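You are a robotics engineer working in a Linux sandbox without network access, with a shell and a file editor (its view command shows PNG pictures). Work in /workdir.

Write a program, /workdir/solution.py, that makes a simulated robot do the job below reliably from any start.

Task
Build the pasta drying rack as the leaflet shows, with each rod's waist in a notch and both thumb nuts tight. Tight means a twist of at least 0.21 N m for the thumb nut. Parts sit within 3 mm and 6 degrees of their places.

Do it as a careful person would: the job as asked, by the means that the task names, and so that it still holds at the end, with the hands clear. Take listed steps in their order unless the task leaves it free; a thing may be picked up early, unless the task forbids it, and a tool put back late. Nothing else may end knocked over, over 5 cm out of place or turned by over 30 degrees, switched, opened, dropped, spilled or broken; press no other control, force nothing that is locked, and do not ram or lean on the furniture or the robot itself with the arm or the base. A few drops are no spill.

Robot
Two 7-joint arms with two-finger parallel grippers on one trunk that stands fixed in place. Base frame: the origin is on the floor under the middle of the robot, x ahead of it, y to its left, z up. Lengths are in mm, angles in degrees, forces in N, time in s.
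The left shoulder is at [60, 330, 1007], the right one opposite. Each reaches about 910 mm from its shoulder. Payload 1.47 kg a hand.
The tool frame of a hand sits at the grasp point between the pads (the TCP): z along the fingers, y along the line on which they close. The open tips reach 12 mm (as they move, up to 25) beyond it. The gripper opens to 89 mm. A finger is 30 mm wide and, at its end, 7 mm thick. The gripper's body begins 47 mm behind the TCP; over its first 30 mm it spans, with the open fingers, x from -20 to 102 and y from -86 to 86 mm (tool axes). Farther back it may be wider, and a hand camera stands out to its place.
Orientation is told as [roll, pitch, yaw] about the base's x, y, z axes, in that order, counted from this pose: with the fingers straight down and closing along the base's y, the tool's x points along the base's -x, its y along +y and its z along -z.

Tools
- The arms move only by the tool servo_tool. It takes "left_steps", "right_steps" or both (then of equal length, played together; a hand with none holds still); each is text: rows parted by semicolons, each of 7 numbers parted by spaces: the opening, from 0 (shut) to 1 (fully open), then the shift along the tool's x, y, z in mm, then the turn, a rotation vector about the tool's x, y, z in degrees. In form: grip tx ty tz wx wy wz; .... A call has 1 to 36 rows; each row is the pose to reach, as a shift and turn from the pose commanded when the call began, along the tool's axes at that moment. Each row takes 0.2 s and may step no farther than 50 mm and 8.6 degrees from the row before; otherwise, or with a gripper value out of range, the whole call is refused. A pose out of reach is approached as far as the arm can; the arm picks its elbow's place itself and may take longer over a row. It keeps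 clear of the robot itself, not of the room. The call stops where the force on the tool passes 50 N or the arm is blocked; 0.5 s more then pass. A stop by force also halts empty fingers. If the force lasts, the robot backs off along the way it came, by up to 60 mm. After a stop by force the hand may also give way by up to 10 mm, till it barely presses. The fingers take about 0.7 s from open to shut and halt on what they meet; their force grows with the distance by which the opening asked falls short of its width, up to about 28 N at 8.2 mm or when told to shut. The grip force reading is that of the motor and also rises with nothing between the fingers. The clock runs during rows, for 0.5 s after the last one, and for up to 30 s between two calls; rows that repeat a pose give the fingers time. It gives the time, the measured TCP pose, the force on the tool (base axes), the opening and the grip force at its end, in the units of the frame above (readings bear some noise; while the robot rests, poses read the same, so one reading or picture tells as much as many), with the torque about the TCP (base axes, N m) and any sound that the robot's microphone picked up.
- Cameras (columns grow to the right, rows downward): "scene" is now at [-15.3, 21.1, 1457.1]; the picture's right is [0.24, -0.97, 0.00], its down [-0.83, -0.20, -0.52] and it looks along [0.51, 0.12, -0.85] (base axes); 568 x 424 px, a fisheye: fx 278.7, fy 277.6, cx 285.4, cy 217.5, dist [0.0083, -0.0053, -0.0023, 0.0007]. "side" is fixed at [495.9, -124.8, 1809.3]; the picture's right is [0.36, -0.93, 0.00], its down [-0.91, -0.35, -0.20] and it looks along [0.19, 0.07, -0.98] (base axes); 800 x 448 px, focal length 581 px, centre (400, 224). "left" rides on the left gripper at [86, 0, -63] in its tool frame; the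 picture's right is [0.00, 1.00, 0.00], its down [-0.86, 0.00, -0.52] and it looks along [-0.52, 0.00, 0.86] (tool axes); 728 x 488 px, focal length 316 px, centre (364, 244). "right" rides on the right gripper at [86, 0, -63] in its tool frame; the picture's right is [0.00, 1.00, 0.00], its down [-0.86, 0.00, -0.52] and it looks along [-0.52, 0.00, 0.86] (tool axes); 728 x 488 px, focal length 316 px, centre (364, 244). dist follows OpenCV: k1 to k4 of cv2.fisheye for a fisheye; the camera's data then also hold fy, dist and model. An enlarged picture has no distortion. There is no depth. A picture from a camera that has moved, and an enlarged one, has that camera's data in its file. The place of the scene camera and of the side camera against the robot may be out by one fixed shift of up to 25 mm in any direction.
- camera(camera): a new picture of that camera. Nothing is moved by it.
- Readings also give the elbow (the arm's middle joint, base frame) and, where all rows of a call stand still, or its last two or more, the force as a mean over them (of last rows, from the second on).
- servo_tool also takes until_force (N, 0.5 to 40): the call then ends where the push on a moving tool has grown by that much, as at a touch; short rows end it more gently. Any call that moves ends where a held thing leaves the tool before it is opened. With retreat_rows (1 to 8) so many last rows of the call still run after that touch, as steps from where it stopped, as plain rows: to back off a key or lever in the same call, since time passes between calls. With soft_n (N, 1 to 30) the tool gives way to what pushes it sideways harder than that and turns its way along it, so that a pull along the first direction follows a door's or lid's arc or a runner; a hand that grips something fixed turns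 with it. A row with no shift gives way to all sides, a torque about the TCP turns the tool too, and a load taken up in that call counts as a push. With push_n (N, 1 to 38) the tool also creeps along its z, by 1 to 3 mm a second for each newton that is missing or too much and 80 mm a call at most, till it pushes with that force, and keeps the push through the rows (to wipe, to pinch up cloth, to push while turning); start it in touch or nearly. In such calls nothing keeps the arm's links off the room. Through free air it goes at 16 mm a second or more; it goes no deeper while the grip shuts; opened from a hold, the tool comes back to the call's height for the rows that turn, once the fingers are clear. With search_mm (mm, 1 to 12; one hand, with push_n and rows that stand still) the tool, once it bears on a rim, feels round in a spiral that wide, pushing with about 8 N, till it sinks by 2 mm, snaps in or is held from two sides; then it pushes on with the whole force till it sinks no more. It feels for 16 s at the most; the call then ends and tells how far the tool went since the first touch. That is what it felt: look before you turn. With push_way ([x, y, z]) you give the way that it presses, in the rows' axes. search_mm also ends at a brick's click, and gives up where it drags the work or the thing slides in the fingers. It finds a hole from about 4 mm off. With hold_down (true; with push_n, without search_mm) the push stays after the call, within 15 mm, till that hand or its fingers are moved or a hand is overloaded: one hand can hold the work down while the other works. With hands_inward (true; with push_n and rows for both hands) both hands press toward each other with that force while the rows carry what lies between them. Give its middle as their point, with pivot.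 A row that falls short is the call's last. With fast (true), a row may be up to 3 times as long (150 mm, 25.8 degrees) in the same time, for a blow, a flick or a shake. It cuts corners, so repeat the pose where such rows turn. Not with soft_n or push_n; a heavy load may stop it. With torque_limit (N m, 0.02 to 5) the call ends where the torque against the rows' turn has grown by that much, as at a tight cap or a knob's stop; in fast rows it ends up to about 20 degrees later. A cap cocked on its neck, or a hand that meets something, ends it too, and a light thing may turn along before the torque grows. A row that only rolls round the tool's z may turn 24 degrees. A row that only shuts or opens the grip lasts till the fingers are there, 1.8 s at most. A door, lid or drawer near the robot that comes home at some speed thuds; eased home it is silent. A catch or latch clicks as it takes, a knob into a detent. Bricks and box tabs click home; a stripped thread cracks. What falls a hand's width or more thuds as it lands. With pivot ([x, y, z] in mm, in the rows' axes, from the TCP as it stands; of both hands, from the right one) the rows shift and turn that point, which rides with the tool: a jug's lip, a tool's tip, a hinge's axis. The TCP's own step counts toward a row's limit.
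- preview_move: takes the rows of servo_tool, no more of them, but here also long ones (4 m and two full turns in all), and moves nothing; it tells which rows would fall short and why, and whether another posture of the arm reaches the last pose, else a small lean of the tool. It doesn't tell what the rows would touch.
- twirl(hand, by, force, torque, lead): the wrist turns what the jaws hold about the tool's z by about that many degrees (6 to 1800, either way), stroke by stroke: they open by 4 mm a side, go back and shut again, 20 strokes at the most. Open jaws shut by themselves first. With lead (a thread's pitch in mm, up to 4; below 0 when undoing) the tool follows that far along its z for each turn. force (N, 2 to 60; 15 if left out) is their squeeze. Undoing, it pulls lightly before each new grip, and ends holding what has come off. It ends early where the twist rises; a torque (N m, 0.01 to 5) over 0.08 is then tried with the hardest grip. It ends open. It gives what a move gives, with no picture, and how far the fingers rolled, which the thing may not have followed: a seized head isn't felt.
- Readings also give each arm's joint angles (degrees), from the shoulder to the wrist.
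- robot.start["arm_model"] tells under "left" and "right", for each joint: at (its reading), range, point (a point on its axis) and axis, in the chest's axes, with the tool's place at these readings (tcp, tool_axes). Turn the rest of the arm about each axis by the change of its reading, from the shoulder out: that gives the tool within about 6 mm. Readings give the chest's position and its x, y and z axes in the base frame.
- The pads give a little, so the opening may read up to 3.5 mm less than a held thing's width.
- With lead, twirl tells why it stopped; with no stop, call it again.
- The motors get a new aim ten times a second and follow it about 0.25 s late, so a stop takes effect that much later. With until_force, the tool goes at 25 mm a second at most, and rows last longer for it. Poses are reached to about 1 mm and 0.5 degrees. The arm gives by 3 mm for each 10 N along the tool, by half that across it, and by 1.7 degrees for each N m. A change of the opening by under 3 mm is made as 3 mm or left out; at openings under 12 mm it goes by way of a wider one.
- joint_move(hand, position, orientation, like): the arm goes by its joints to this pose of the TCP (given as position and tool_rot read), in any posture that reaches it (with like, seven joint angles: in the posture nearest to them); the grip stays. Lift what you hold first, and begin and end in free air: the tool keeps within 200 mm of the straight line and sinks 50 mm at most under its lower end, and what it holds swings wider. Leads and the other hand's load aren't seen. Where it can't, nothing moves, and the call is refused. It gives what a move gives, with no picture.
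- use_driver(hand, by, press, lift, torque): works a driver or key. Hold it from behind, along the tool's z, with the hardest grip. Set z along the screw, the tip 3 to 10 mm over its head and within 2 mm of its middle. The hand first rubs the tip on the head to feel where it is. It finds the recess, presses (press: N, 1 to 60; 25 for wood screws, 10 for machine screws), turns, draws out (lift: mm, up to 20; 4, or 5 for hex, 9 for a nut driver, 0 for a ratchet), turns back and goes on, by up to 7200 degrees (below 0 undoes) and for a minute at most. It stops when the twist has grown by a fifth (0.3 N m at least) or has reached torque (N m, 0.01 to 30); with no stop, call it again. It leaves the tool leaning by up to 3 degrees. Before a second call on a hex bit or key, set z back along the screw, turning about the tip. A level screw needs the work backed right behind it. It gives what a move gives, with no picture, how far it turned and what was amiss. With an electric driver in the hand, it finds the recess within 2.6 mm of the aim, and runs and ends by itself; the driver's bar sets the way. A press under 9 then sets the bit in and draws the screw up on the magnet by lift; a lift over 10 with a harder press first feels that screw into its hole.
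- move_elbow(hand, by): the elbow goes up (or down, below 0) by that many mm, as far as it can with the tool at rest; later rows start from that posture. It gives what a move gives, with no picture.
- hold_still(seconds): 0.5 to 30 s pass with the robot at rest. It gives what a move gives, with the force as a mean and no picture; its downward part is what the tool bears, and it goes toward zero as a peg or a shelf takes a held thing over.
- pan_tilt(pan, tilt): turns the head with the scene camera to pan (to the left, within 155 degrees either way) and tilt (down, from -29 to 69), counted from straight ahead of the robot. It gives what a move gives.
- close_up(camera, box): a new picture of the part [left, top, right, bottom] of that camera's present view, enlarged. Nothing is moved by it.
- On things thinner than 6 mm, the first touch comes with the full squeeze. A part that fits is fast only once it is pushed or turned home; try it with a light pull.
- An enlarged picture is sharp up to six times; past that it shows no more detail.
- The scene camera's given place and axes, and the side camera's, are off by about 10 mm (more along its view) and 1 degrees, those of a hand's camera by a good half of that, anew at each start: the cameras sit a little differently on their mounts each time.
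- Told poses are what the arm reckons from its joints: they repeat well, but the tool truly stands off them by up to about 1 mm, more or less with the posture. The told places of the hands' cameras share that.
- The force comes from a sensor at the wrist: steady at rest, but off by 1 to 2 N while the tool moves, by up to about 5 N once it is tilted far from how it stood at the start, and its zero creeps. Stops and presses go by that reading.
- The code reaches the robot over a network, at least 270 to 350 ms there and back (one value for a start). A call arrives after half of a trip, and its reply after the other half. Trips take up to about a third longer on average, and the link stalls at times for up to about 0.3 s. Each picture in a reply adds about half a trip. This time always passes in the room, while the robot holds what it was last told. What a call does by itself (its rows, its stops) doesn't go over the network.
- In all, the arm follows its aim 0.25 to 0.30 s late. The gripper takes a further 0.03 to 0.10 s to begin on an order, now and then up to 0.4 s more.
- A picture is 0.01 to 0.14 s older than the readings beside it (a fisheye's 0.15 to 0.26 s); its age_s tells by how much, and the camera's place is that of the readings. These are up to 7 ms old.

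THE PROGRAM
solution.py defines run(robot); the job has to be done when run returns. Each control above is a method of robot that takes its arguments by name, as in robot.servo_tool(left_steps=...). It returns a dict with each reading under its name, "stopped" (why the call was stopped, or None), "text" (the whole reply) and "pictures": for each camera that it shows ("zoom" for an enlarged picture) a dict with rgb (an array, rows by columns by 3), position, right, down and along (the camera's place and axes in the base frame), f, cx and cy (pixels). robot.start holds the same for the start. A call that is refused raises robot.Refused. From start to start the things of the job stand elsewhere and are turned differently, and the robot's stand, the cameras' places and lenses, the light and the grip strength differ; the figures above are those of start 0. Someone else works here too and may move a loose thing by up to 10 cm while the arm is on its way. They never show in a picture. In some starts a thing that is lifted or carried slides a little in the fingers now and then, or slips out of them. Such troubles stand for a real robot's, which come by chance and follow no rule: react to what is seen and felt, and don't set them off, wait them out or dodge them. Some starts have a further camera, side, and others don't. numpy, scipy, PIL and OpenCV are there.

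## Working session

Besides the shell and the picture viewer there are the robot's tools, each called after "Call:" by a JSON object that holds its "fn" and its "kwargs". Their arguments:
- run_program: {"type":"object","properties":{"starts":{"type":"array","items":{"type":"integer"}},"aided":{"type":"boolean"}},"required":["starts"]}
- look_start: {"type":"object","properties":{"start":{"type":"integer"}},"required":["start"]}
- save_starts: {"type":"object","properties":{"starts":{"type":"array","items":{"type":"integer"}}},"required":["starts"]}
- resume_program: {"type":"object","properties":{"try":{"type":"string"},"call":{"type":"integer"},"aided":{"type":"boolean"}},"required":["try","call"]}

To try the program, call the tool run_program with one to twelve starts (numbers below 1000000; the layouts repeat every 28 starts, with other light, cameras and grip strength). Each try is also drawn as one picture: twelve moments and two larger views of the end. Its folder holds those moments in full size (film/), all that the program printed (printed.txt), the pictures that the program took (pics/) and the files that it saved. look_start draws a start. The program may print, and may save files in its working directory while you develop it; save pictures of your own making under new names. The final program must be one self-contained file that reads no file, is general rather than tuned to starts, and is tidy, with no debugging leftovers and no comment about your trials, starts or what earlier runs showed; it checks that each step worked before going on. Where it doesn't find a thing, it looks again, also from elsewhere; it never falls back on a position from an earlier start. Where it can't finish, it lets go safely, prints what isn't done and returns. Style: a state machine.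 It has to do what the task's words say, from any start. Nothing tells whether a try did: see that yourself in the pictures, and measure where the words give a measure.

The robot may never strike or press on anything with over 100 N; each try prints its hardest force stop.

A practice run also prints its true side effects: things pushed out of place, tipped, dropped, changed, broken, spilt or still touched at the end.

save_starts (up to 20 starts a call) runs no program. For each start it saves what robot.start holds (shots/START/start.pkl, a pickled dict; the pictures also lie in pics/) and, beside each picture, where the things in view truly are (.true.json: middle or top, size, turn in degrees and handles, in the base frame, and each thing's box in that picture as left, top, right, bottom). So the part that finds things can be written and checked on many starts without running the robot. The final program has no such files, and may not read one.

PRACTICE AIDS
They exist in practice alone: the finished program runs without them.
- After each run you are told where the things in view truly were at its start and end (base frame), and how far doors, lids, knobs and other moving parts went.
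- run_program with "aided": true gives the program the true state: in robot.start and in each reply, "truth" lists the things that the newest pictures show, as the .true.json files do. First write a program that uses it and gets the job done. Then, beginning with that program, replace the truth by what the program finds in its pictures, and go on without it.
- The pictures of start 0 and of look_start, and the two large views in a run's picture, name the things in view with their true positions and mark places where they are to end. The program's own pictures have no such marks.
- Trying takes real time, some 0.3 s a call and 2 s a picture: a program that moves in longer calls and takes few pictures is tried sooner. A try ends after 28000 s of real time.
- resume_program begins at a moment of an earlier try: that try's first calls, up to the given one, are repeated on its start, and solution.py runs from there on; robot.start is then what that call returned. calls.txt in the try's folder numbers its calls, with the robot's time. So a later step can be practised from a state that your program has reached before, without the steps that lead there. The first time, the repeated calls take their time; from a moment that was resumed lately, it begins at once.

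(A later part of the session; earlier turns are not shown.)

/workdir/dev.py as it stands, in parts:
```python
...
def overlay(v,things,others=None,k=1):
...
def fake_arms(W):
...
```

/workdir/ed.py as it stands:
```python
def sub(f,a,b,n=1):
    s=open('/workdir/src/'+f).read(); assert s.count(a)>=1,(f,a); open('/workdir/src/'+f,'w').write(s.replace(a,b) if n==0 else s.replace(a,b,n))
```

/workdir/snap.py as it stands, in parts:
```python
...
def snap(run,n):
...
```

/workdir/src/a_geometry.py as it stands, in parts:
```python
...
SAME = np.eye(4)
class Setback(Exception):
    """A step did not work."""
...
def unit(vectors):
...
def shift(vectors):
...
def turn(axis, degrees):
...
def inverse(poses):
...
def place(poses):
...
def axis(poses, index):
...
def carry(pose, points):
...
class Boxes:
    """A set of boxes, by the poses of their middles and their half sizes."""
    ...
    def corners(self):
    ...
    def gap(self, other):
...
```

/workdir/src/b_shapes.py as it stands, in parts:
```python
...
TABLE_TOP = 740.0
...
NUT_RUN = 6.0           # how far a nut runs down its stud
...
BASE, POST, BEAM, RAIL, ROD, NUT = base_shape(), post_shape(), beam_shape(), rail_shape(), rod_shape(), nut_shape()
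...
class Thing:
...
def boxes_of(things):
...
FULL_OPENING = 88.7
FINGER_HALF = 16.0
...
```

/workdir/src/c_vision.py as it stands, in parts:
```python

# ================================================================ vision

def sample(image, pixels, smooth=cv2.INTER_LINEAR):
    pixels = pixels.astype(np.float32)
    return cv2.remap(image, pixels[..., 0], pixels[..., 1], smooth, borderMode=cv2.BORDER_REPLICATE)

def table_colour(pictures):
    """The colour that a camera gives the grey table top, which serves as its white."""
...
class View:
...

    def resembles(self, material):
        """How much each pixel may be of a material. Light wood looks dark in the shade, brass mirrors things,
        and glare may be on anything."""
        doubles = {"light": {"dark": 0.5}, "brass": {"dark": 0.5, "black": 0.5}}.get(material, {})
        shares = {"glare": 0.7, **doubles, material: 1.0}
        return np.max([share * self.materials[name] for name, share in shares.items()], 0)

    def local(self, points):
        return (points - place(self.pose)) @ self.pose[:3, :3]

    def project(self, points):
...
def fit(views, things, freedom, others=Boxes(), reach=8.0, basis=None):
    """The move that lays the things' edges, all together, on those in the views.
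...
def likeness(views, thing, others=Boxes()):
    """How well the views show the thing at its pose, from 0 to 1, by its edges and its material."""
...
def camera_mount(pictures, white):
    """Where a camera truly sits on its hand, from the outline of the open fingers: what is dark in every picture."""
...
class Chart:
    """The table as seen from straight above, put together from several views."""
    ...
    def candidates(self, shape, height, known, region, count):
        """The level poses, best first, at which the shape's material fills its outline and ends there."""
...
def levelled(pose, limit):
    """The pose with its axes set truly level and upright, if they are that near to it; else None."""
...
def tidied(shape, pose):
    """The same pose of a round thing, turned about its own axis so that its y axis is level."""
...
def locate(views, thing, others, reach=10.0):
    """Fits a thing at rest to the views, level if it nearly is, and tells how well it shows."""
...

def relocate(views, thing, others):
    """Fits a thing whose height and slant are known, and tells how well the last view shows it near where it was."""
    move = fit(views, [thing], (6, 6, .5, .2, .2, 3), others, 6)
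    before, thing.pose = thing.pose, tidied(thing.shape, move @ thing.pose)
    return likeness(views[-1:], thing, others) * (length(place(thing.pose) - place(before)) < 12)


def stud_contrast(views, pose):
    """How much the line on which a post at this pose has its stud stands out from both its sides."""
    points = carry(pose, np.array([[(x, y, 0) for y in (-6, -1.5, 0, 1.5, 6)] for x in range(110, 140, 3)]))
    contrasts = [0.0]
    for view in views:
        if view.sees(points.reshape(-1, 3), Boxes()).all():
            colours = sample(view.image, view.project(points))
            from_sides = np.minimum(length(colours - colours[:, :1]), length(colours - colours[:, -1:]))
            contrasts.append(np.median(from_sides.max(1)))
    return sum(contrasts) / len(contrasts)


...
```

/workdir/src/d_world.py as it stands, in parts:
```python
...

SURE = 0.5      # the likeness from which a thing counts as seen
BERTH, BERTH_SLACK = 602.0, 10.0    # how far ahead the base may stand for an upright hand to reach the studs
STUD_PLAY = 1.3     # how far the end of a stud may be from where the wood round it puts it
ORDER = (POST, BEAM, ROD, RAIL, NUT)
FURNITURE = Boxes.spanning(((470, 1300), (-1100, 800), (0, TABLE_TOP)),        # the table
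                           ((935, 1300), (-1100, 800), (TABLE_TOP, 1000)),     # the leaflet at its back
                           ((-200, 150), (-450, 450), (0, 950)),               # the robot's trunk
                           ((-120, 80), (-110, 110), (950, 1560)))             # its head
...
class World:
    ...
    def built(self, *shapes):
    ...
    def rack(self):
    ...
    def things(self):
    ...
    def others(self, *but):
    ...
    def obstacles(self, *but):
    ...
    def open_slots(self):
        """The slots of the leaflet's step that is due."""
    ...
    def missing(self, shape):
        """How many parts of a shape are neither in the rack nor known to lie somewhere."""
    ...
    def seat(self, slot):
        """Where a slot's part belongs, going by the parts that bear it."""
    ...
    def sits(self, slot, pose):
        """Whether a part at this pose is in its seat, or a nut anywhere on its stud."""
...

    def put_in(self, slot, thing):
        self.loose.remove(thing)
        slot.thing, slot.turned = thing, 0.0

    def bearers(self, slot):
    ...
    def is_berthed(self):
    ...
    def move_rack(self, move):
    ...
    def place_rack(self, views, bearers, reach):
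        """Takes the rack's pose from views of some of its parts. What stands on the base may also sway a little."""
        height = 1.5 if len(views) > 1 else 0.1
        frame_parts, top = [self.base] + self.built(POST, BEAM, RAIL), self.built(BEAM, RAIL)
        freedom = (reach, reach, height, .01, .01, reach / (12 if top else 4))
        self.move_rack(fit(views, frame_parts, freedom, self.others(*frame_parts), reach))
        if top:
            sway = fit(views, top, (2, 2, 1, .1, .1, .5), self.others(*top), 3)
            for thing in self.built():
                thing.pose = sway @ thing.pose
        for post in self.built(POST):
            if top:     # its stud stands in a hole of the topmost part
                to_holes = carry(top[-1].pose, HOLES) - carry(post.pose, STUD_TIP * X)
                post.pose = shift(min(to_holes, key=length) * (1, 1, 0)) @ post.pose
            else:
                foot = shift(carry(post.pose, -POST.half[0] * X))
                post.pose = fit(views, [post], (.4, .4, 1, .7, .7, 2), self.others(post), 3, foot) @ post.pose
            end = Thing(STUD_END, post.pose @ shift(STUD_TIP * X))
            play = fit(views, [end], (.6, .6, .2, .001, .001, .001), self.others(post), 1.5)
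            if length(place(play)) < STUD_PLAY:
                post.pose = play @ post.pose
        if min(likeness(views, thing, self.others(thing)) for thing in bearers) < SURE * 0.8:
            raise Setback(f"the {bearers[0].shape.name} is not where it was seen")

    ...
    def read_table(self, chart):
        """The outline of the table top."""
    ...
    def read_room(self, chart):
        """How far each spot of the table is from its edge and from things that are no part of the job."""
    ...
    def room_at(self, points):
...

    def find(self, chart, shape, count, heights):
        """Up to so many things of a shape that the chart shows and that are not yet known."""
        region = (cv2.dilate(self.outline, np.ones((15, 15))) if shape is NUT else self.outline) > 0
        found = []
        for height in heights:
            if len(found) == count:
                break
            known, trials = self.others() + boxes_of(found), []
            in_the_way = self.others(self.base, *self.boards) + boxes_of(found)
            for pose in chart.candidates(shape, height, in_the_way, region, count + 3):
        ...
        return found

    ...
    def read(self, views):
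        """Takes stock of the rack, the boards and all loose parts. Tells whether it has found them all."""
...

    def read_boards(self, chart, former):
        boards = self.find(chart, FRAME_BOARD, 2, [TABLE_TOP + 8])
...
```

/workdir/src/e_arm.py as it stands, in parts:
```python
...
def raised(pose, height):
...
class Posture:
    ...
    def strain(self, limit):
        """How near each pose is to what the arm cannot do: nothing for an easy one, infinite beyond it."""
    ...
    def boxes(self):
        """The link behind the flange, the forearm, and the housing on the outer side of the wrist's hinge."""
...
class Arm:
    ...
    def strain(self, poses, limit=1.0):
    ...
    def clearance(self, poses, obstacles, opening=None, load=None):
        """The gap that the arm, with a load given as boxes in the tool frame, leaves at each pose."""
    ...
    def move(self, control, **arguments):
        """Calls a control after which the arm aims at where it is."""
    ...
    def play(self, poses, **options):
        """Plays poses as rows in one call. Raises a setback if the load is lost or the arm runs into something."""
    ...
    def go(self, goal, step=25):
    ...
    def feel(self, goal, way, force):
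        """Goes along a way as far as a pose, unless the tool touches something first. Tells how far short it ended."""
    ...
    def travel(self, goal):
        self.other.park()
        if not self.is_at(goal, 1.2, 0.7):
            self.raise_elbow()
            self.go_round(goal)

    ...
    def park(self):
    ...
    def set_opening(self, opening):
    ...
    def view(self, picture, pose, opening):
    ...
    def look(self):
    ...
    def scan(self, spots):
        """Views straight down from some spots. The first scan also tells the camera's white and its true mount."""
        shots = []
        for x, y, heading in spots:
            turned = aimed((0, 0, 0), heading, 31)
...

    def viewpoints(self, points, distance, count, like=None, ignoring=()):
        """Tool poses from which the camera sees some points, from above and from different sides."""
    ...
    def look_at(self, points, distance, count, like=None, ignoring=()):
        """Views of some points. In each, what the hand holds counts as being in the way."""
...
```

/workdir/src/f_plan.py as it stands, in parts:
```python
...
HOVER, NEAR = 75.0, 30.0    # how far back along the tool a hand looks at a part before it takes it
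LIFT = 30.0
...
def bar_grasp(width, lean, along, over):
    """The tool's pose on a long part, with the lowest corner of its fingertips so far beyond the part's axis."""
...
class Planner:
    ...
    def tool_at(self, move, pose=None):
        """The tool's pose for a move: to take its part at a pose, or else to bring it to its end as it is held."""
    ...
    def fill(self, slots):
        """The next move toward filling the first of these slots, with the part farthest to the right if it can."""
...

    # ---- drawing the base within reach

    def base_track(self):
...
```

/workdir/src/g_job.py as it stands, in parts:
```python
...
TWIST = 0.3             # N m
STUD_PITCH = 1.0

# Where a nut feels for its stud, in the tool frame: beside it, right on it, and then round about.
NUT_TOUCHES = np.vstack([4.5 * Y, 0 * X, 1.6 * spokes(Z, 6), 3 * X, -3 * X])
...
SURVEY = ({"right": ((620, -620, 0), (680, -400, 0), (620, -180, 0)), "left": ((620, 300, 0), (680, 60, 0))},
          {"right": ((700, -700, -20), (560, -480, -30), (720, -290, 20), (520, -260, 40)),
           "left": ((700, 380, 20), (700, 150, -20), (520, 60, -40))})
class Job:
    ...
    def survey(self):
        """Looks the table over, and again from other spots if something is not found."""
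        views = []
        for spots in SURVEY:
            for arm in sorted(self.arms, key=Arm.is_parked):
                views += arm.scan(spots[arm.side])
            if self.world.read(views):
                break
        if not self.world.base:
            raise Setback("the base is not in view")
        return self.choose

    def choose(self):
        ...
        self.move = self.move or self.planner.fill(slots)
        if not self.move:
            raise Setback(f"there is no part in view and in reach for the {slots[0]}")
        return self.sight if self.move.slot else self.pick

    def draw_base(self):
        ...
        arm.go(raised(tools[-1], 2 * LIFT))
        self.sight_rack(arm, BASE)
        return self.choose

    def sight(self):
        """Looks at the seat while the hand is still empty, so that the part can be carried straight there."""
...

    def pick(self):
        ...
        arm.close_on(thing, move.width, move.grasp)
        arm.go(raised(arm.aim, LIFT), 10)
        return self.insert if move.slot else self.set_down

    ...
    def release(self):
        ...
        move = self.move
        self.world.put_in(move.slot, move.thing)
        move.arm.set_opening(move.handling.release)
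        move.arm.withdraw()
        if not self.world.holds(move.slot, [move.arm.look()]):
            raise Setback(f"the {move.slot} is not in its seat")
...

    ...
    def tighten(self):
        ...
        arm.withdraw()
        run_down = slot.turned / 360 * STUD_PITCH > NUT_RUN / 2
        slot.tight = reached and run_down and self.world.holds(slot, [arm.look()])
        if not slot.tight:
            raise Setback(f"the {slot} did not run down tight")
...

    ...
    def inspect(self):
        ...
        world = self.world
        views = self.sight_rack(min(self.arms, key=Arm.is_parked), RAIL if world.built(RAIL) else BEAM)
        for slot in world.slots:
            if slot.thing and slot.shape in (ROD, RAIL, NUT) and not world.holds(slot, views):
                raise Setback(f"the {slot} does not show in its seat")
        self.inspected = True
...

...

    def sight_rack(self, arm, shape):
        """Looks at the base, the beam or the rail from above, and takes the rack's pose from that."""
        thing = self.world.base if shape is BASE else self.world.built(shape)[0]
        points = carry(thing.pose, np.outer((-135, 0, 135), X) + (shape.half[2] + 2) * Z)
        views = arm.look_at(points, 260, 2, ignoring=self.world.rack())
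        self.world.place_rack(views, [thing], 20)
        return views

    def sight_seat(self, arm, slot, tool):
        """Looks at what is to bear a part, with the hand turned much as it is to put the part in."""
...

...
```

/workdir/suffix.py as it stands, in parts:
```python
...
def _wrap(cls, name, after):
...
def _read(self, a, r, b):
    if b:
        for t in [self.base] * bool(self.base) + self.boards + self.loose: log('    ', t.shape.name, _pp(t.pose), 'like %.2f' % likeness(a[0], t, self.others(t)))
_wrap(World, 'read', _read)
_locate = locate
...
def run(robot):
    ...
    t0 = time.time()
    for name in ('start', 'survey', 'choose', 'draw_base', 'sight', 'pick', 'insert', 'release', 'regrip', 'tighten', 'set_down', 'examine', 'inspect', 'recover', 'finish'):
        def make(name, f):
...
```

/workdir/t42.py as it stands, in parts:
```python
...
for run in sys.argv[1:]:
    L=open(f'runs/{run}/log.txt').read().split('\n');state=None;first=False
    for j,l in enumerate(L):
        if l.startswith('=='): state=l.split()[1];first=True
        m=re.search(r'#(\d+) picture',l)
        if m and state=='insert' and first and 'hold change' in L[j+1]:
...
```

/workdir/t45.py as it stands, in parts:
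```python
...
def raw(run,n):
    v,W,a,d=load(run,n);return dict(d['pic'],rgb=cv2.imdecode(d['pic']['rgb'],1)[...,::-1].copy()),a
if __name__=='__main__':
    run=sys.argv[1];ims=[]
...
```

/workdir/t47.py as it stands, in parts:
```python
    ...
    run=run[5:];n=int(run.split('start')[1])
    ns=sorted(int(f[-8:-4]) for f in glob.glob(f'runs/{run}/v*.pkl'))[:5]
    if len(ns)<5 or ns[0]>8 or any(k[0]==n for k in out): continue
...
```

View /workdir/v/o.png

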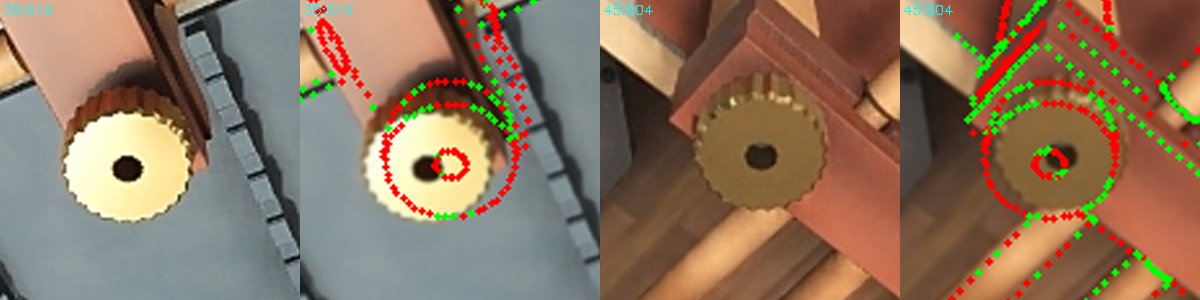

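```bash
cd /workdir && python3 - <<'E'
from ed import sub
s=open('src/d_world.py').read()
i=s.index('    def find(self, chart, shape, count, heights):')
s=s[:i]+'''    def find(self, chart, shape, count, heights, sure=SURE):
        """Up to so many things of a shape that the chart shows and that are not yet known."""
        region = (cv2.dilate(self.outline, np.ones((15, 15))) if shape is NUT else self.outline) > 0
        known, in_the_way, trials, found = self.others(), self.others(self.base, *self.boards), [], []
        for height in heights if count else ():
            for pose in chart.candidates(shape, height, in_the_way, region, count + 3):
                if shape is POST:
                    pose = max((pose, pose @ turn(Z, 180)), key=lambda p: stud_contrast(chart.views, p))
                for way in turn(X, [0, 90, 180, 270]) if shape is BEAM else [SAME]:
                    thing = Thing(shape, pose @ way)
                    trials.append(((locate_nut if shape is NUT else locate)(chart.views, thing, known), thing))
        for score, thing in sorted(trials, key=lambda trial: -trial[0]):
            # Seen from above, a poor fit of one thing at a wrong height would pass for a second one.
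            column = Boxes(thing.pose, shape.half + 20 * np.abs(thing.pose[2, :3]))
            apart = thing.boxes().gap(FURNITURE + self.others(*self.boards)) > -5 and column.gap(boxes_of(found)) > -5
            if score > sure and apart and len(found) < count:
                found.append(thing)
        return found

    def read_base(self, chart):
        """Finds the base, and with it what is built on it. Tells whether it has."""
        views, before = chart.views, self.base
        if self.outline is None:
            self.read_table(chart)
        self.loose = []
        if before:
            self.move_rack(fit(views, self.rack(), (10, 10, .5, .01, .01, 3), reach=10))
            if likeness(views, before, self.others(before)) > SURE:
                return True
        self.base = None
        found = self.find(chart, BASE, 1, [TABLE_TOP + 2 * BASE.half[2] - 4])
        self.base = before
        if found:
            pose = found[0].pose @ turn(Z, 0 if found[0].pose[1, 0] > 0 else 180)
            self.base = before or Thing(BASE, pose)
            self.move_rack(pose @ inverse(self.base.pose))
        return bool(found)

    def read_rack(self, views):
        """Keeps of the rack what close views show in its place, or what bears such a part."""
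        bearing_up = []
        for slot in reversed(self.slots):
            if slot.thing and not slot.tight and slot.shape not in bearing_up:
                self.read_seat(slot, views, SURE * 0.7)
            if any(thing.shape is slot.shape for thing in self.things()):
                bearing_up = ORDER[:ORDER.index(slot.shape)]

    def read_seat(self, slot, views, sure):
        """Takes from the views what is in a slot. A part that is there but not seated counts as loose."""
        thing, slot.thing = slot.thing or Thing(slot.shape, self.seat(slot)), None
        if refit(views, thing, self.others()) > sure:
            self.loose.append(thing)
            if slot.shape is NUT or self.sits(slot, thing.pose):
                self.put_in(slot, thing)

    def holds(self, slot, views):
        """Whether the views show a slot's part in its seat. Its pose is taken from them if so."""
        trial = Thing(slot.shape, slot.thing.pose)
        if refit(views, trial, self.others(slot.thing)) < SURE * 0.7 or not self.sits(slot, trial.pose):
            return False
        slot.thing.pose = self.seated(slot, trial.pose)
        return True

    def gather(self, chart, shapes, heights, rack_views):
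        """Seeks parts where they are likeliest to lie, then in seats that they may have dropped into, then anywhere."""
        for shape in shapes:
            self.loose += self.find(chart, shape, self.missing(shape), heights[:1], PLAIN)
        for slot in self.slots:
            if rack_views and slot in self.open_slots() and not slot.thing and self.missing(slot.shape):
                self.read_seat(slot, rack_views, SURE * 1.3)
        for shape in 2 * shapes:
            self.loose += self.find(chart, shape, self.missing(shape), heights)

    def read_parts(self, chart, rack_views):
        """Takes stock of the boards and the loose parts. Tells whether they all show plainly."""
        former, self.boards = self.boards, []
        heights = [TABLE_TOP + above for above in (32, 12)] + [place(t.pose)[2] + 18 for t in self.built(BEAM)]
        self.gather(chart, (BEAM, RAIL, POST, ROD), heights, rack_views)
        self.read_boards(chart, former)
        self.gather(chart, (NUT,), [TABLE_TOP + 18] + heights, rack_views)
        self.read_room(chart)
        plain = all(likeness(chart.views, thing, self.others(thing)) > PLAIN for thing in self.loose)
        return plain and not any(map(self.missing, ORDER))

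'''+s[s.index('    def read_boards(self, chart, former):'):]
open('src/d_world.py','w').write(s)
sub('d_world.py','''SURE = 0.5      # the likeness from which a thing counts as seen
''','''SURE, PLAIN = 0.5, 0.7      # the likeness from which a thing counts as seen, and as seen beyond doubt
''')
sub('d_world.py','''    def put_in(self, slot, thing):
        self.loose.remove(thing)
        slot.thing, slot.turned = thing, 0.0
''','''    def seated(self, slot, pose):
        """The pose of a part that sits. Unlike its place on the level, a frame part's height leaves no play."""
        if slot.shape in (ROD, NUT):
            return pose
        pose = pose if slot.shape is POST else levelled(pose, 45)
        return shift((place(self.seat(slot)) - place(pose)) * Z) @ pose

    def put_in(self, slot, thing):
        self.loose.remove(thing)
        slot.thing, thing.pose = thing, self.seated(slot, thing.pose)
''')
sub('d_world.py','(.4, .4, 1, .7, .7, 2)','(.4, .4, .01, .7, .7, 2)')
sub('d_world.py','(.6, .6, .2, .001, .001, .001)','(.6, .6, .01, .001, .001, .001)')
sub('d_world.py','(2, 2, 1, .1, .1, .5)','(2, 2, 1, .01, .01, .5)')
sub('d_world.py','''        if min(likeness(views, thing, self.others(thing)) for thing in bearers) < SURE * 0.8:
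''','''        if any(likeness(views, thing, self.others(thing)) < SURE * 0.8 for thing in bearers):
''')
sub('c_vision.py','''def stud_contrast(''','''def refit(views, thing, others):
    """Fits a thing that should be just where it is thought to be, and tells how well it shows."""
    thing.pose = tidied(thing.shape, fit(views, [thing], (3, 3, 3, 2, 2, 2), others, 4) @ thing.pose)
    return likeness(views, thing, others)


def stud_contrast(''')
sub('g_job.py','''        """Looks the table over, and again from other spots if something is not found."""
        views = []
        for spots in SURVEY:
            for arm in sorted(self.arms, key=Arm.is_parked):
                views += arm.scan(spots[arm.side])
            if self.world.read(views):
                break
        if not self.world.base:
            raise Setback("the base is not in view")
        return self.choose
''','''        """Looks the table and the rack over, and again from other spots if something is not plainly found."""
        world, views = self.world, []
        for spots in SURVEY:
            for arm in sorted(self.arms, key=Arm.is_parked):
                views += arm.scan(spots[arm.side])
            chart = Chart(views)
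            found = world.read_base(chart)
            if found:
                rack_views = self.sight_rack([]) if world.built() or world.is_berthed() else []
                world.read_rack(rack_views)
                if world.read_parts(chart, rack_views):
                    break
        if not found:
            raise Setback("the base is not in view")
        return self.choose
''')
sub('g_job.py','''        self.sight_rack(arm, BASE)
''','''        self.sight_rack([base])
''')
sub('g_job.py','''        views = self.sight_rack(min(self.arms, key=Arm.is_parked), RAIL if world.built(RAIL) else BEAM)
        for slot in world.slots:
            if slot.thing and slot.shape in (ROD, RAIL, NUT) and not world.holds(slot, views):
''','''        views = self.sight_rack(world.built(BEAM, RAIL)[-1:])
        for slot in world.slots:
            if slot.thing and slot.shape in (ROD, NUT) and not world.holds(slot, views):
''')
sub('g_job.py','''    def sight_rack(self, arm, shape):
        """Looks at the base, the beam or the rail from above, and takes the rack's pose from that."""
        thing = self.world.base if shape is BASE else self.world.built(shape)[0]
        points = carry(thing.pose, np.outer((-135, 0, 135), X) + (shape.half[2] + 2) * Z)
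        views = arm.look_at(points, 260, 2, ignoring=self.world.rack())
        self.world.place_rack(views, [thing], 20)
        return views
''','''    def sight_rack(self, bearers):
        """Looks at the top of the rack as far as it is built, and takes the rack's pose from that."""
        world = self.world
        points = carry(world.base.pose, np.outer((-135, 0, 135), X))
        points[:, 2] = boxes_of(world.rack()).corners()[..., 2].max() - 8 * bool(world.built())
        views = min(self.arms, key=Arm.is_parked).look_at(points, 260, 2, ignoring=world.rack())
        world.place_rack(views, bearers, 20)
        return views
''')
sub('g_job.py','''        run_down = slot.turned / 360 * STUD_PITCH > NUT_RUN / 2
        slot.tight = reached and run_down and self.world.holds(slot, [arm.look()])
''','''        views = [arm.look()]
        self.world.place_rack(views, [], 6)
        run_down = slot.turned / 360 * STUD_PITCH > NUT_RUN / 2
        slot.tight = reached and run_down and self.world.holds(slot, views)
''')
sub('g_job.py','''                self.world.put_in(move.slot, move.thing)
                return True
''','''                self.world.put_in(move.slot, move.thing)
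                move.slot.turned = 0.0
                return True
''')
sub('g_job.py','arm.go(raised(arm.aim, LIFT), 10)','arm.go(raised(arm.aim, max(LIFT, move.handling.entry)), 10)')
sub('e_arm.py','''        shots = []
        for x, y, heading in spots:''','''        self.other.park()
        shots = []
        for x, y, heading in spots:''')
sub('e_arm.py','''        views = []
        for pose in self.viewpoints(''','''        self.other.park()
        views = []
        for pose in self.viewpoints(''')
E
grep -n "_read\|'read'" suffix.py
```

```text
63:def _read(self, a, r, b):
66:_wrap(World, 'read', _read)
```

```bash
cd /workdir && python3 - <<'E'
from ed import sub
s=open('src/d_world.py').read()
i=s.index('        bearing_up = []');j=s.index('    def read_seat(')
s=s[:i]+'''        for shape in reversed(ORDER):
            for slot in self.slots:
                if slot.shape is shape and slot.thing and not slot.tight:
                    self.read_seat(slot, views, SURE * 0.7)
            if self.built(shape) or (self.loose and shape is not RAIL):
                return

'''+s[j:]
open('src/d_world.py','w').write(s)
s=open('src/g_job.py').read()
i=s.index('    def sight_rack(');j=s.index('    def sight_seat(')
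s=s[:i]+'''    def sight_rack(self, bearers, height=RACK_HEIGHT):
        """Looks down on the rack at a height over the base's middle, and takes the rack's pose from that."""
        world = self.world
        points = carry(world.base.pose, np.outer((-135, 0, 135), X) + height * Z)
        views = min(self.arms, key=Arm.is_parked).look_at(points, 260, 2, ignoring=world.rack())
        world.place_rack(views, bearers, 20)
        return views

'''+s[j:]
s=s.replace('self.sight_rack([base])','self.sight_rack([base], BASE.half[2] + 2)').replace('STUD_PITCH = 1.0\n','STUD_PITCH = 1.0\nRACK_HEIGHT = 228.0\n')
open('src/g_job.py','w').write(s)
s=open('suffix.py').read()
s=s.replace("_wrap(World, 'read', _read)","_wrap(World, 'read_parts', _read)\ndef _seat(self, a, r, b):\n    if b: log('    read_seat', a[0], 'seated' if a[0].thing else 'no', len(self.loose))\n_wrap(World, 'read_seat', _seat)").replace("'like %.2f' % likeness(a[0], t, self.others(t)))\n_wrap(World, 'read_parts'","'like %.2f' % likeness(a[0].views, t, self.others(t)))\n_wrap(World, 'read_parts'")
open('suffix.py','w').write(s)
E
cat > t51.py <<'E'
# replay logged surveys with the present code: t51.py first|later [RUNGLOB]
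from snap import *
from t45 import raw
import re
def replay(run,call,first=False,nmax=5):
    log=open(f'runs/{run}/log.txt').read()
    seg=re.split(r'\n== ',log[log.index(f'== survey call {call} '):])[0]
    ns=list(map(int,re.findall(r'#(\d+) picture',seg)))[:nmax]
    f=[raw(run,n) for n in sorted(int(x[-8:-4]) for x in glob.glob(f'runs/{run}/v*.pkl'))[:5]]
    cal={}
    for side in('left','right'):
        p=[r[0] for r in f if r[1].side==side];cal[side]=camera_mount(p,table_colour(p)),table_colour(p)
    views=[]
    for n in ns:
        p,a=raw(run,n);a.mount,a.white=cal[a.side];views.append(a.view(p,a.pose(),FULL_OPENING))
    W=World() if first else snap(run,call)[0]
    t0=time.time();ch=Chart(views);ok=W.read_base(ch);before=len(W.built());rv=views if not first else []
    W.read_rack(rv);plain=W.read_parts(ch,rv)
    return W,views,plain,before,time.time()-t0
if __name__=='__main__':
  for run in sorted(glob.glob('runs/'+sys.argv[2])):
    run=run[5:]
    if not glob.glob(f'runs/{run}/v000[68].pkl'): continue
    calls=list(map(int,re.findall(r'== survey call (\d+)',open(f'runs/{run}/log.txt').read())))
    for call in calls[:1] if sys.argv[1]=='first' else calls[1:3]:
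        W,views,plain,before,dt=replay(run,call,call==calls[0])
        L=[(likeness(views,t,W.others(t)),t) for t in W.loose];L.sort(key=lambda x:x[0])
        print(run,call,plain,'built %d->%d'%(before,len(W.built())),'miss',[W.missing(s) for s in ORDER],len(W.boards),'%.0fs'%dt,*['%s %.2f z%.0f'%(t.shape.name,l,t.pose[2,3]) for l,t in L[:2]],'rodz',sorted(round(t.pose[2,3]) for t in W.loose if t.shape is ROD)[::7] if call==calls[0] else sorted(round(t.pose[2,3]) for t in W.loose if t.shape is ROD),flush=True)
E
(OMP_NUM_THREADS=1 timeout 570 python3 t51.py first '03[12]*' > v/a.txt 2>&1 &) ; OMP_NUM_THREADS=1 timeout 570 python3 t51.py later '03[12]*' 2>&1; cat v/a.txt
```

```text
031_start29 282 True built 6->6 miss [0, 0, 0, 0, 0] 2 12s rod 0.89 z770 rod 0.90 z770 rodz [770, 770, 770, 770, 770]
031_start29 359 True built 7->7 miss [0, 0, 0, 0, 0] 2 15s rod 0.89 z771 rod 0.90 z769 rodz [769, 770, 771, 771]
031_start37 310 True built 7->7 miss [0, 0, 0, 0, 0] 2 16s rod 0.85 z769 rod 0.87 z770 rodz [769, 769, 770, 770]
031_start40 208 True built 4->4 miss [0, 0, 0, 0, 0] 2 12s rod 0.91 z769 rod 0.91 z768 rodz [768, 769, 769, 769, 769, 769, 769]
031_start40 500 False built 11->3 miss [0, 0, 6, 1, 0] 2 33s rod 0.66 z985 rod 0.74 z972 rodz [972, 985]
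032_start34 246 True built 5->5 miss [0, 0, 0, 0, 0] 2 12s rod 0.86 z770 rod 0.87 z770 rodz [769, 770, 770, 770, 770, 770]
032_start35 616 True built 14->14 miss [0, 0, 0, 0, 0] 2 2s rodz []
032_start40 350 True built 8->8 miss [0, 0, 0, 0, 0] 2 26s rod 0.87 z769 rod 0.89 z774 rodz [767, 769, 774]
032_start40 393 True built 8->8 miss [0, 0, 0, 0, 0] 2 28s rod 0.87 z775 rod 0.89 z770 rodz [768, 770, 775]
032_start41 189 False built 3->3 miss [0, 0, 0, 0, 0] 2 24s rod 0.52 z781 rod 0.61 z754 rodz [754, 768, 768, 768, 768, 768, 768, 781]
032_start41 243 False built 1->0 miss [0, 1, 0, 0, 0] 2 53s rod 0.51 z754 rod 0.59 z775 rodz [754, 769, 769, 769, 769, 769, 769, 775]
032_start42 274 True built 6->6 miss [0, 0, 0, 0, 0] 2 16s rod 0.85 z769 rod 0.85 z768 rodz [768, 769, 769, 769, 770]
032_start43 44 True built 0->0 miss [0, 0, 0, 0, 0] 2 24s rod 0.87 z769 beam 0.87 z771 rodz [768, 768, 768, 768, 768, 769, 769, 769]
032_start43 372 True built 8->8 miss [0, 0, 0, 0, 0] 2 18s rod 0.89 z767 rod 0.90 z769 rodz [767, 768, 769]
032_start45 604 True built 14->14 miss [0, 0, 0, 0, 0] 2 3s rodz []
032_start48 636 True built 14->14 miss [0, 0, 0, 0, 0] 2 3s rodz []
032_start49 159 True built 3->3 miss [0, 0, 0, 0, 0] 2 10s rod 0.87 z770 rod 0.87 z770 rodz [768, 769, 769, 770, 770, 770, 770, 770]
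031_start29 2 True built 0->0 miss [0, 0, 0, 0, 0] 2 18s beam 0.86 z770 post 0.87 z772 rodz [769, 770]
031_start33 2 True built 0->0 miss [0, 0, 0, 0, 0] 2 17s rod 0.86 z769 rod 0.87 z770 rodz [769, 771]
031_start37 2 True built 0->0 miss [0, 0, 0, 0, 0] 2 17s rod 0.81 z769 beam 0.82 z771 rodz [769, 770]
031_start40 2 True built 0->0 miss [0, 0, 0, 0, 0] 2 18s beam 0.87 z770 rod 0.90 z769 rodz [769, 770]
031_start51 2 True built 0->0 miss [0, 0, 0, 0, 0] 2 16s rod 0.83 z769 rod 0.83 z769 rodz [769, 770]
031_start55 2 True built 0->0 miss [0, 0, 0, 0, 0] 2 18s beam 0.86 z771 rod 0.86 z771 rodz [768, 771]
032_start31 2 True built 0->0 miss [0, 0, 0, 0, 0] 2 19s beam 0.83 z770 rod 0.87 z769 rodz [769, 769]
032_start34 2 True built 0->0 miss [0, 0, 0, 0, 0] 2 22s rod 0.86 z770 rod 0.88 z770 rodz [769, 770]
032_start35 2 True built 0->0 miss [0, 0, 0, 0, 0] 2 21s rod 0.89 z769 rod 0.89 z769 rodz [769, 769]
032_start40 2 True built 0->0 miss [0, 0, 0, 0, 0] 2 28s beam 0.87 z770 rod 0.90 z770 rodz [767, 770]
032_start41 2 True built 0->0 miss [0, 0, 0, 0, 0] 2 22s rod 0.86 z768 rod 0.88 z768 rodz [768, 769]
032_start42 2 True built 0->0 miss [0, 0, 0, 0, 0] 2 24s rod 0.78 z770 rod 0.79 z770 rodz [769, 770]
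032_start43 2 True built 0->0 miss [0, 0, 0, 0, 0] 2 24s rod 0.86 z769 beam 0.87 z770 rodz [769, 770]
032_start45 2 True built 0->0 miss [0, 0, 0, 0, 0] 2 25s rod 0.89 z768 beam 0.89 z771 rodz [768, 769]
032_start48 2 True built 0->0 miss [0, 0, 0, 0, 0] 2 18s beam 0.85 z771 post 0.86 z771 rodz [769, 770]
```

```bash
cd /workdir && cat > t52.py <<'E'
from t51 import *
for nmax in (5,12):
    W,views,plain,before,dt=replay('032_start41',189,nmax=nmax)
    for t in W.loose:
        if t.shape is ROD: print(pp(t.pose),round(likeness(views,t,W.others(t)),2))
    print(plain,dt)
    if nmax==5:
        rods=[t for t in W.loose if t.shape is ROD]
        ims=[]
        for v in views[2:5]:
            c=v.project(np.array([676,62,770.])).astype(int);o=overlay(v,rods,W.things(),k=3);r=overlay(v,[],k=3)
            for im in (r,o): ims.append(cv2.getRectSubPix(im,(240,900),tuple(3.*c)))
        cv2.imwrite('v/o.png',np.hstack(ims))
E
python3 t52.py
```

```text
[689.2 133.8 768.1] x[ 0.992 -0.126 -0.   ] z[ 0. -0.  1.] 0.9
[700.9 226.2 767.9] x[ 0.992 -0.126 -0.   ] z[ 0. -0.  1.] 0.9
[685.3 103.  768.1] x[ 0.992 -0.125 -0.   ] z[ 0. -0.  1.] 0.9
[693.  164.6 768.2] x[ 0.992 -0.124 -0.   ] z[ 0. -0.  1.] 0.88
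[697.  195.4 768.2] x[ 0.992 -0.125 -0.   ] z[ 0. -0.  1.] 0.88
[677.5  41.6 767.6] x[ 0.992 -0.123 -0.   ] z[ 0. -0.  1.] 0.84
[672.6  63.1 753.6] x[ 0.991 -0.132 -0.   ] z[ 0. -0.  1.] 0.61
[ 743.  -884.4  780.5] x[ 1.     0.001 -0.   ] z[0. 0. 1.] 0.52
False 13.557271242141724
[693.1 164.7 769.2] x[ 0.992 -0.126  0.   ] z[-0.  0.  1.] 0.88
[689.3 133.9 768.7] x[ 0.992 -0.126  0.   ] z[-0.  0.  1.] 0.88
[700.9 226.1 769.6] x[ 0.992 -0.125  0.   ] z[-0.  0.  1.] 0.87
[697.  195.5 769.4] x[ 0.992 -0.125  0.   ] z[-0.  0.  1.] 0.87
[685.4 103.  768.1] x[ 0.992 -0.127 -0.   ] z[ 0. -0.  1.] 0.86
[677.6  41.5 767.8] x[ 0.992 -0.123  0.   ] z[-0.  0.  1.] 0.86
[665.9  68.  771.5] x[ 0.997 -0.074 -0.031] z[ 0.031 -0.002  1.   ] 0.6
False 48.61537265777588
```

View /workdir/v/o.png

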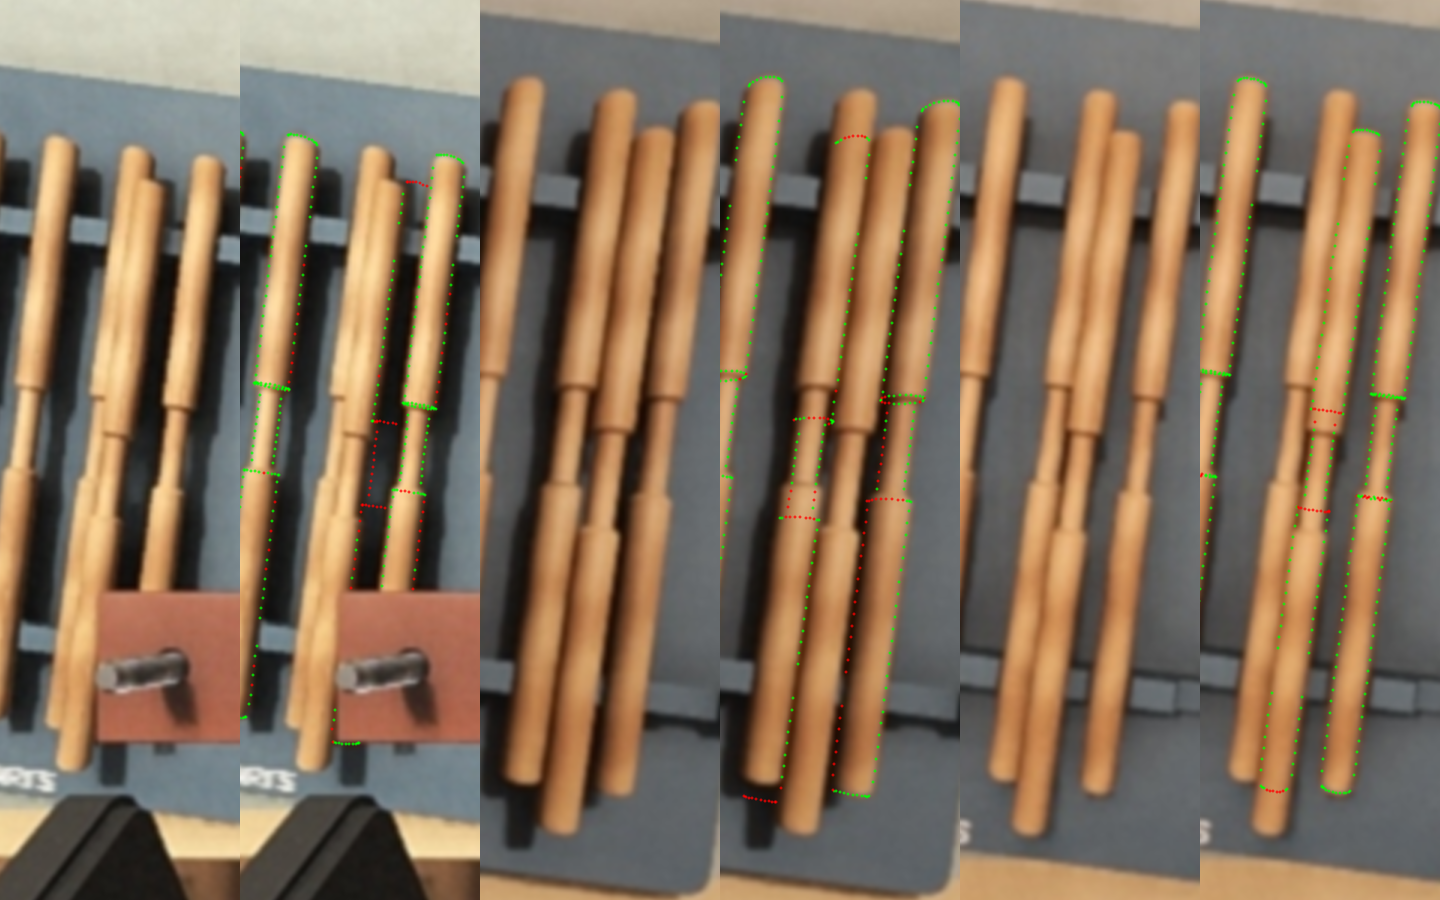

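```bash
cd /workdir && python3 - <<'E'
from ed import sub
sub('c_vision.py','''        }

    def resembles(self, material):
        """How much each pixel may be of a material. Light wood looks dark in the shade, brass mirrors things,
        and glare may be on anything."""
        doubles = {"light": {"dark": 0.5}, "brass": {"dark": 0.5, "black": 0.5}}.get(material, {})
        shares = {"glare": 0.7, **doubles, material: 1.0}
        return np.max([share * self.materials[name] for name, share in shares.items()], 0)
''','''        }
        self.resemblances = {}

    def resembles(self, material):
        """How much each pixel may be of a material. Light wood looks dark in the shade, brass mirrors things,
        and glare may be on anything."""
        if material not in self.resemblances:
            doubles = {"light": {"dark": 0.5}, "brass": {"dark": 0.5, "black": 0.5}}.get(material, {})
            shares = {"glare": 0.7, **doubles, material: 1.0}
            self.resemblances[material] = np.max([share * self.materials[name] for name, share in shares.items()], 0)
        return self.resemblances[material]
''')
sub('c_vision.py','''def relocate(views''','''def locate_near(views, thing, others):
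    """The things that may be meant by a rough pose, each with how well it shows. A long part that lies right beside
    another one looks broader than it is, so it is also sought to either side and farther along."""
    trials = [((locate_nut if thing.shape is NUT else locate)(views, thing, others), thing)]
    if trials[0][0] < PLAIN and thing.shape in (POST, BEAM, RAIL, ROD):
        for aside in (-6, 0, 6):
            trial = Thing(thing.shape, shift(aside * unit(np.cross(Z, axis(rough, 0)))) @ rough)
            locate(views, trial, others, 4.0)
            slid = [Thing(trial.shape, pose) for pose in trial.pose @ shift(np.outer(np.arange(-18, 19, 2), X))]
            trial = max(slid, key=lambda slid: likeness(views, slid, others))
            trials.append((locate(views, trial, others, 2.0), trial))
    return trials


def relocate(views''')
sub('c_vision.py','''def locate_near(views, thing, others):''','''def locate_near(views, shape, rough, others):''')
sub('c_vision.py','''    trials = [((locate_nut if thing.shape is NUT else locate)(views, thing, others), thing)]
    if trials[0][0] < PLAIN and thing.shape in (POST, BEAM, RAIL, ROD):
        for aside in (-6, 0, 6):
            trial = Thing(thing.shape, shift(''','''    thing = Thing(shape, rough)
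    trials = [((locate_nut if shape is NUT else locate)(views, thing, others), thing)]
    if SURE / 2 < trials[0][0] < PLAIN and shape in (POST, BEAM, RAIL, ROD):
        for aside in (-6, 0, 6):
            trial = Thing(shape, shift(''')
sub('c_vision.py','Thing(trial.shape, pose) for pose in trial.pose @','Thing(shape, pose) for pose in trial.pose @')
sub('d_world.py','''                    thing = Thing(shape, pose @ way)
                    trials.append(((locate_nut if shape is NUT else locate)(chart.views, thing, known), thing))
''','''                    trials += locate_near(chart.views, shape, pose @ way, known)
''')
sub('d_world.py','''SURE, PLAIN = 0.5, 0.7      # the likeness from which a thing counts as seen, and as seen beyond doubt
''','')
sub('c_vision.py','''# ================================================================ vision
''','''# ================================================================ vision

SURE, PLAIN = 0.5, 0.7      # the likeness from which a thing counts as seen, and as seen beyond doubt

''')
E
python3 t52.py
```

```text
[689.2 133.8 768.1] x[ 0.992 -0.126 -0.   ] z[ 0. -0.  1.] 0.9
[700.9 226.2 767.9] x[ 0.992 -0.126 -0.   ] z[ 0. -0.  1.] 0.9
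[685.3 103.  768.1] x[ 0.992 -0.125 -0.   ] z[ 0. -0.  1.] 0.9
[693.  164.6 768.2] x[ 0.992 -0.124 -0.   ] z[ 0. -0.  1.] 0.88
[697.  195.4 768.2] x[ 0.992 -0.125 -0.   ] z[ 0. -0.  1.] 0.88
[677.5  41.6 767.6] x[ 0.992 -0.123 -0.   ] z[ 0. -0.  1.] 0.86
[681.2  72.  768.1] x[ 0.991 -0.134 -0.   ] z[ 0. -0.  1.] 0.9
[665.3  64.1 774.5] x[ 0.992 -0.13   0.   ] z[-0.  0.  1.] 0.83
True 14.763486385345459
[693.1 164.7 769.2] x[ 0.992 -0.126  0.   ] z[-0.  0.  1.] 0.88
[689.3 133.9 768.7] x[ 0.992 -0.126  0.   ] z[-0.  0.  1.] 0.88
[700.9 226.1 769.6] x[ 0.992 -0.125  0.   ] z[-0.  0.  1.] 0.87
[697.  195.5 769.4] x[ 0.992 -0.125  0.   ] z[-0.  0.  1.] 0.87
[685.4 103.  768.1] x[ 0.992 -0.127 -0.   ] z[ 0. -0.  1.] 0.86
[677.6  41.5 767.8] x[ 0.992 -0.123  0.   ] z[-0.  0.  1.] 0.88
[665.3  64.5 775.8] x[ 0.991 -0.13   0.   ] z[-0.  0.  1.] 0.82
[681.3  72.  768.2] x[ 0.991 -0.134 -0.   ] z[ 0. -0.  1.] 0.86
True 33.1539671421051
```

```bash
cd /workdir && cat > t53.py <<'E'
from t51 import *
for run,call in (('032_start41',189),('032_start40',350)):
    W,views,plain,before,dt=replay(run,call)
    L,A=fake_arms(W);P=Planner(W,A)
    while W.open_slots()[0].shape is ROD:
        t0=time.time();m=P.fill(W.open_slots())
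        if not m: print('STUCK',[pp(t.pose) for t in W.loose if t.shape is ROD]);break
        T=P.tool_at(m,m.thing.pose)
        print(m.arm.side,place(m.thing.pose).round(1),m.slot or pp(m.pose),'tool z',axis(T,2).round(2),'y',axis(T,1).round(2),'along %.0f'%m.grasp[0,3],'gap %.1f'%m.arm.clearance(T,W.obstacles(m.thing),23)[0],'%.1fs'%(time.time()-t0))
        if m.slot: m.thing.pose=W.seat(m.slot);W.put_in(m.slot,m.thing)
        else: m.thing.pose=m.pose
E
python3 t53.py
```

```text
right [685.3 103.  768.1] rod 1 tool z [ 0.34 -0.04 -0.94] y [-0.13 -0.99  0.  ] along -54 gap 2.4 0.7s
right [689.2 133.8 768.1] rod 2 tool z [ 0.36  0.12 -0.93] y [-0.12 -0.98 -0.17] along -54 gap 5.0 0.5s
right [693.  164.6 768.2] rod 3 tool z [ 0.36  0.12 -0.93] y [-0.12 -0.98 -0.17] along -54 gap 5.1 0.5s
left [697.  195.4 768.2] rod 4 tool z [ 0.36  0.12 -0.93] y [-0.12 -0.98 -0.17] along -54 gap 5.1 0.6s
left [700.9 226.2 767.9] rod 5 tool z [ 0.36  0.12 -0.93] y [-0.12 -0.98 -0.17] along -54 gap 4.8 0.6s
STUCK ['[677.5  41.6 767.6] x[ 0.992 -0.123 -0.   ] z[ 0. -0.  1.]', '[681.2  72.  768.1] x[ 0.991 -0.134 -0.   ] z[ 0. -0.  1.]', '[665.3  64.1 774.5] x[ 0.992 -0.13   0.   ] z[-0.  0.  1.]']
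STUCK ['[696.1 290.7 767.1] x[ 0.999 -0.055  0.   ] z[-0.  0.  1.]', '[694.  259.4 768.9] x[ 0.998 -0.057 -0.   ] z[ 0. -0.  1.]', '[710.9 270.8 774. ] x[ 0.998 -0.069  0.   ] z[-0.  0.  1.]']
```

```bash
cd /workdir && python3 - <<'E'
from ed import sub
sub('f_plan.py','''    # ---- drawing the base within reach
''','''    def draw_out(self, slot):
        """For the topmost of some parts that no grasp suits: an arm, and the poses between which its shut fingers
        draw the part along itself, till its end stands out from its neighbour."""
        things = sorted((t for t in self.world.loose if t.shape is slot.shape is not NUT), key=lambda t: -t.pose[2, 3])
        best, stroke = -np.inf, None
        for thing, way, arm, lean, aside in product(things[:1], turn(Z, [0, 180]), self.arms, (10, 22, 34),
                                                    (0, -3, 3, -6, 6)):
            pose = thing.pose @ way
            neighbour = min((place(inverse(pose) @ other.pose) for other in things[1:]), key=length, default=0 * X)
            alongs = thing.shape.half[0] + FINGER_HALF + np.linspace(12, 3 + np.clip(neighbour[0] - 33, -60, -20), 5)
            tools = pose @ shift(aside * Y) @ np.array([bar_grasp(0, lean, along, 3) for along in alongs])
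            room = arm.clearance(tools, self.world.obstacles(thing), 0).min()
            worth = min(room, 4) - abs(aside) / 4 - arm.strain(raised(tools[[0, 0]], np.array([0, NEAR]))).max()
            if worth > best and room > -1 and self.world.room_at(carry(pose, -60 * X)) > 40:
                best, stroke = worth, (arm, tools[0], tools[-1])
        if not stroke:
            raise Setback(f"there is no part in view and in reach for the {slot}")
        return stroke

    # ---- drawing the base within reach
''')
sub('g_job.py','''        if not self.move:
            raise Setback(f"there is no part in view and in reach for the {slots[0]}")
        return self.sight''','''        if not self.move:
            return self.draw_part
        return self.sight''')
sub('g_job.py','''    def sight(self):''','''    def draw_part(self):
        """Draws a part out from among others, so that the fingers have room at its end."""
        arm, start, end = self.planner.draw_out(self.world.open_slots()[0])
        arm.travel(raised(start, NEAR))
        arm.set_opening(0.0)
        if arm.feel(start, -Z, 4) > 2.5:
            raise Setback("the fingers met something on their way behind a part")
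        arm.feel(end, unit(place(end) - place(start)), 8)
        arm.feel(raised(arm.aim, LIFT), Z, 8)
        return self.survey

    def sight(self):''')
s=open('suffix.py').read().replace("'draw_base', 'sight'","'draw_base', 'draw_part', 'sight'");open('suffix.py','w').write(s)
s=open('t53.py').read()
s=s.replace("if not m: print('STUCK',[pp(t.pose) for t in W.loose if t.shape is ROD]);break","""if not m:
            arm,a,b=P.draw_out(W.open_slots()[0]);top=max((t for t in W.loose if t.shape is ROD),key=lambda t:t.pose[2,3])
            print('DRAW',arm.side,pp(a),pp(b),arm.clearance([a,b],W.obstacles(top),0),arm.clearance([a,b],top.boxes(),0),arm.strain(a))
            top.pose=shift(place(b)-place(a)+9*axis(top.pose,0))@top.pose;continue""")
open('t53.py','w').write(s)
E
timeout 300 python3 t53.py
```

```text
right [685.3 103.  768.1] rod 1 tool z [ 0.34 -0.04 -0.94] y [-0.13 -0.99  0.  ] along -54 gap 2.4 0.6s
right [689.2 133.8 768.1] rod 2 tool z [ 0.36  0.12 -0.93] y [-0.12 -0.98 -0.17] along -54 gap 5.0 0.4s
right [693.  164.6 768.2] rod 3 tool z [ 0.36  0.12 -0.93] y [-0.12 -0.98 -0.17] along -54 gap 5.1 0.4s
left [697.  195.4 768.2] rod 4 tool z [ 0.36  0.12 -0.93] y [-0.12 -0.98 -0.17] along -54 gap 5.1 0.4s
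left [700.9 226.2 767.9] rod 5 tool z [ 0.36  0.12 -0.93] y [-0.12 -0.98 -0.17] along -54 gap 4.8 0.4s
DRAW right [522.   76.8 798.2] x[-0.977  0.128  0.174] z[-0.172  0.022 -0.985] [578.2  69.4 798.2] x[-0.977  0.128  0.174] z[-0.172  0.022 -0.985] [19.47584411  2.23945451] [10.49424252 -7.        ] 0.5402465490830012
left [677.5  41.6 767.6] [ 780. -140.  746.] x[-0.5    0.866  0.   ] z[0. 0. 1.] tool z [ 0.59  0.07 -0.81] y [-0.12 -0.98 -0.17] along -109 gap 3.9 6.2s
left [ 780. -140.  746.] rod 6 tool z [ 0.25 -0.43 -0.87] y [-0.87 -0.5   0.  ] along -67 gap 2.0 0.1s
left [730.5  55.6 774.5] rod 7 tool z [ 0.53  0.23 -0.81] y [-0.12 -0.93 -0.34] along -57 gap 0.5 0.2s
right [681.2  72.  768.1] rod 8 tool z [ 0.34 -0.05 -0.94] y [-0.13 -0.99 -0.  ] along -54 gap 8.1 0.2s
DRAW left [845.2 264.6 800. ] x[ 0.827 -0.057  0.559] z[ 0.558 -0.038 -0.829] [787.2 268.6 800. ] x[ 0.827 -0.057  0.559] z[ 0.558 -0.038 -0.829] [18.96181944  1.48671661] [ 7.18346315 -9.        ] 0.3943713563469943
right [661.9 274.2 774. ] [ 620. -700.  746.] x[0. 1. 0.] z[0. 0. 1.] tool z [ 0.58  0.1  -0.81] y [-0.07 -0.98 -0.17] along -109 gap 5.4 9.5s
right [ 620. -700.  746.] rod 6 tool z [-0.   -0.34 -0.94] y [-1.  0.  0.] along -54 gap 2.0 0.2s
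left [694.  259.4 768.9] rod 7 tool z [ 0.17 -0.01 -0.98] y [-0.06 -1.    0.  ] along -49 gap 3.7 0.2s
left [696.1 290.7 767.1] rod 8 tool z [ 0.17 -0.01 -0.98] y [-0.05 -1.    0.  ] along -49 gap 7.1 0.2s
```

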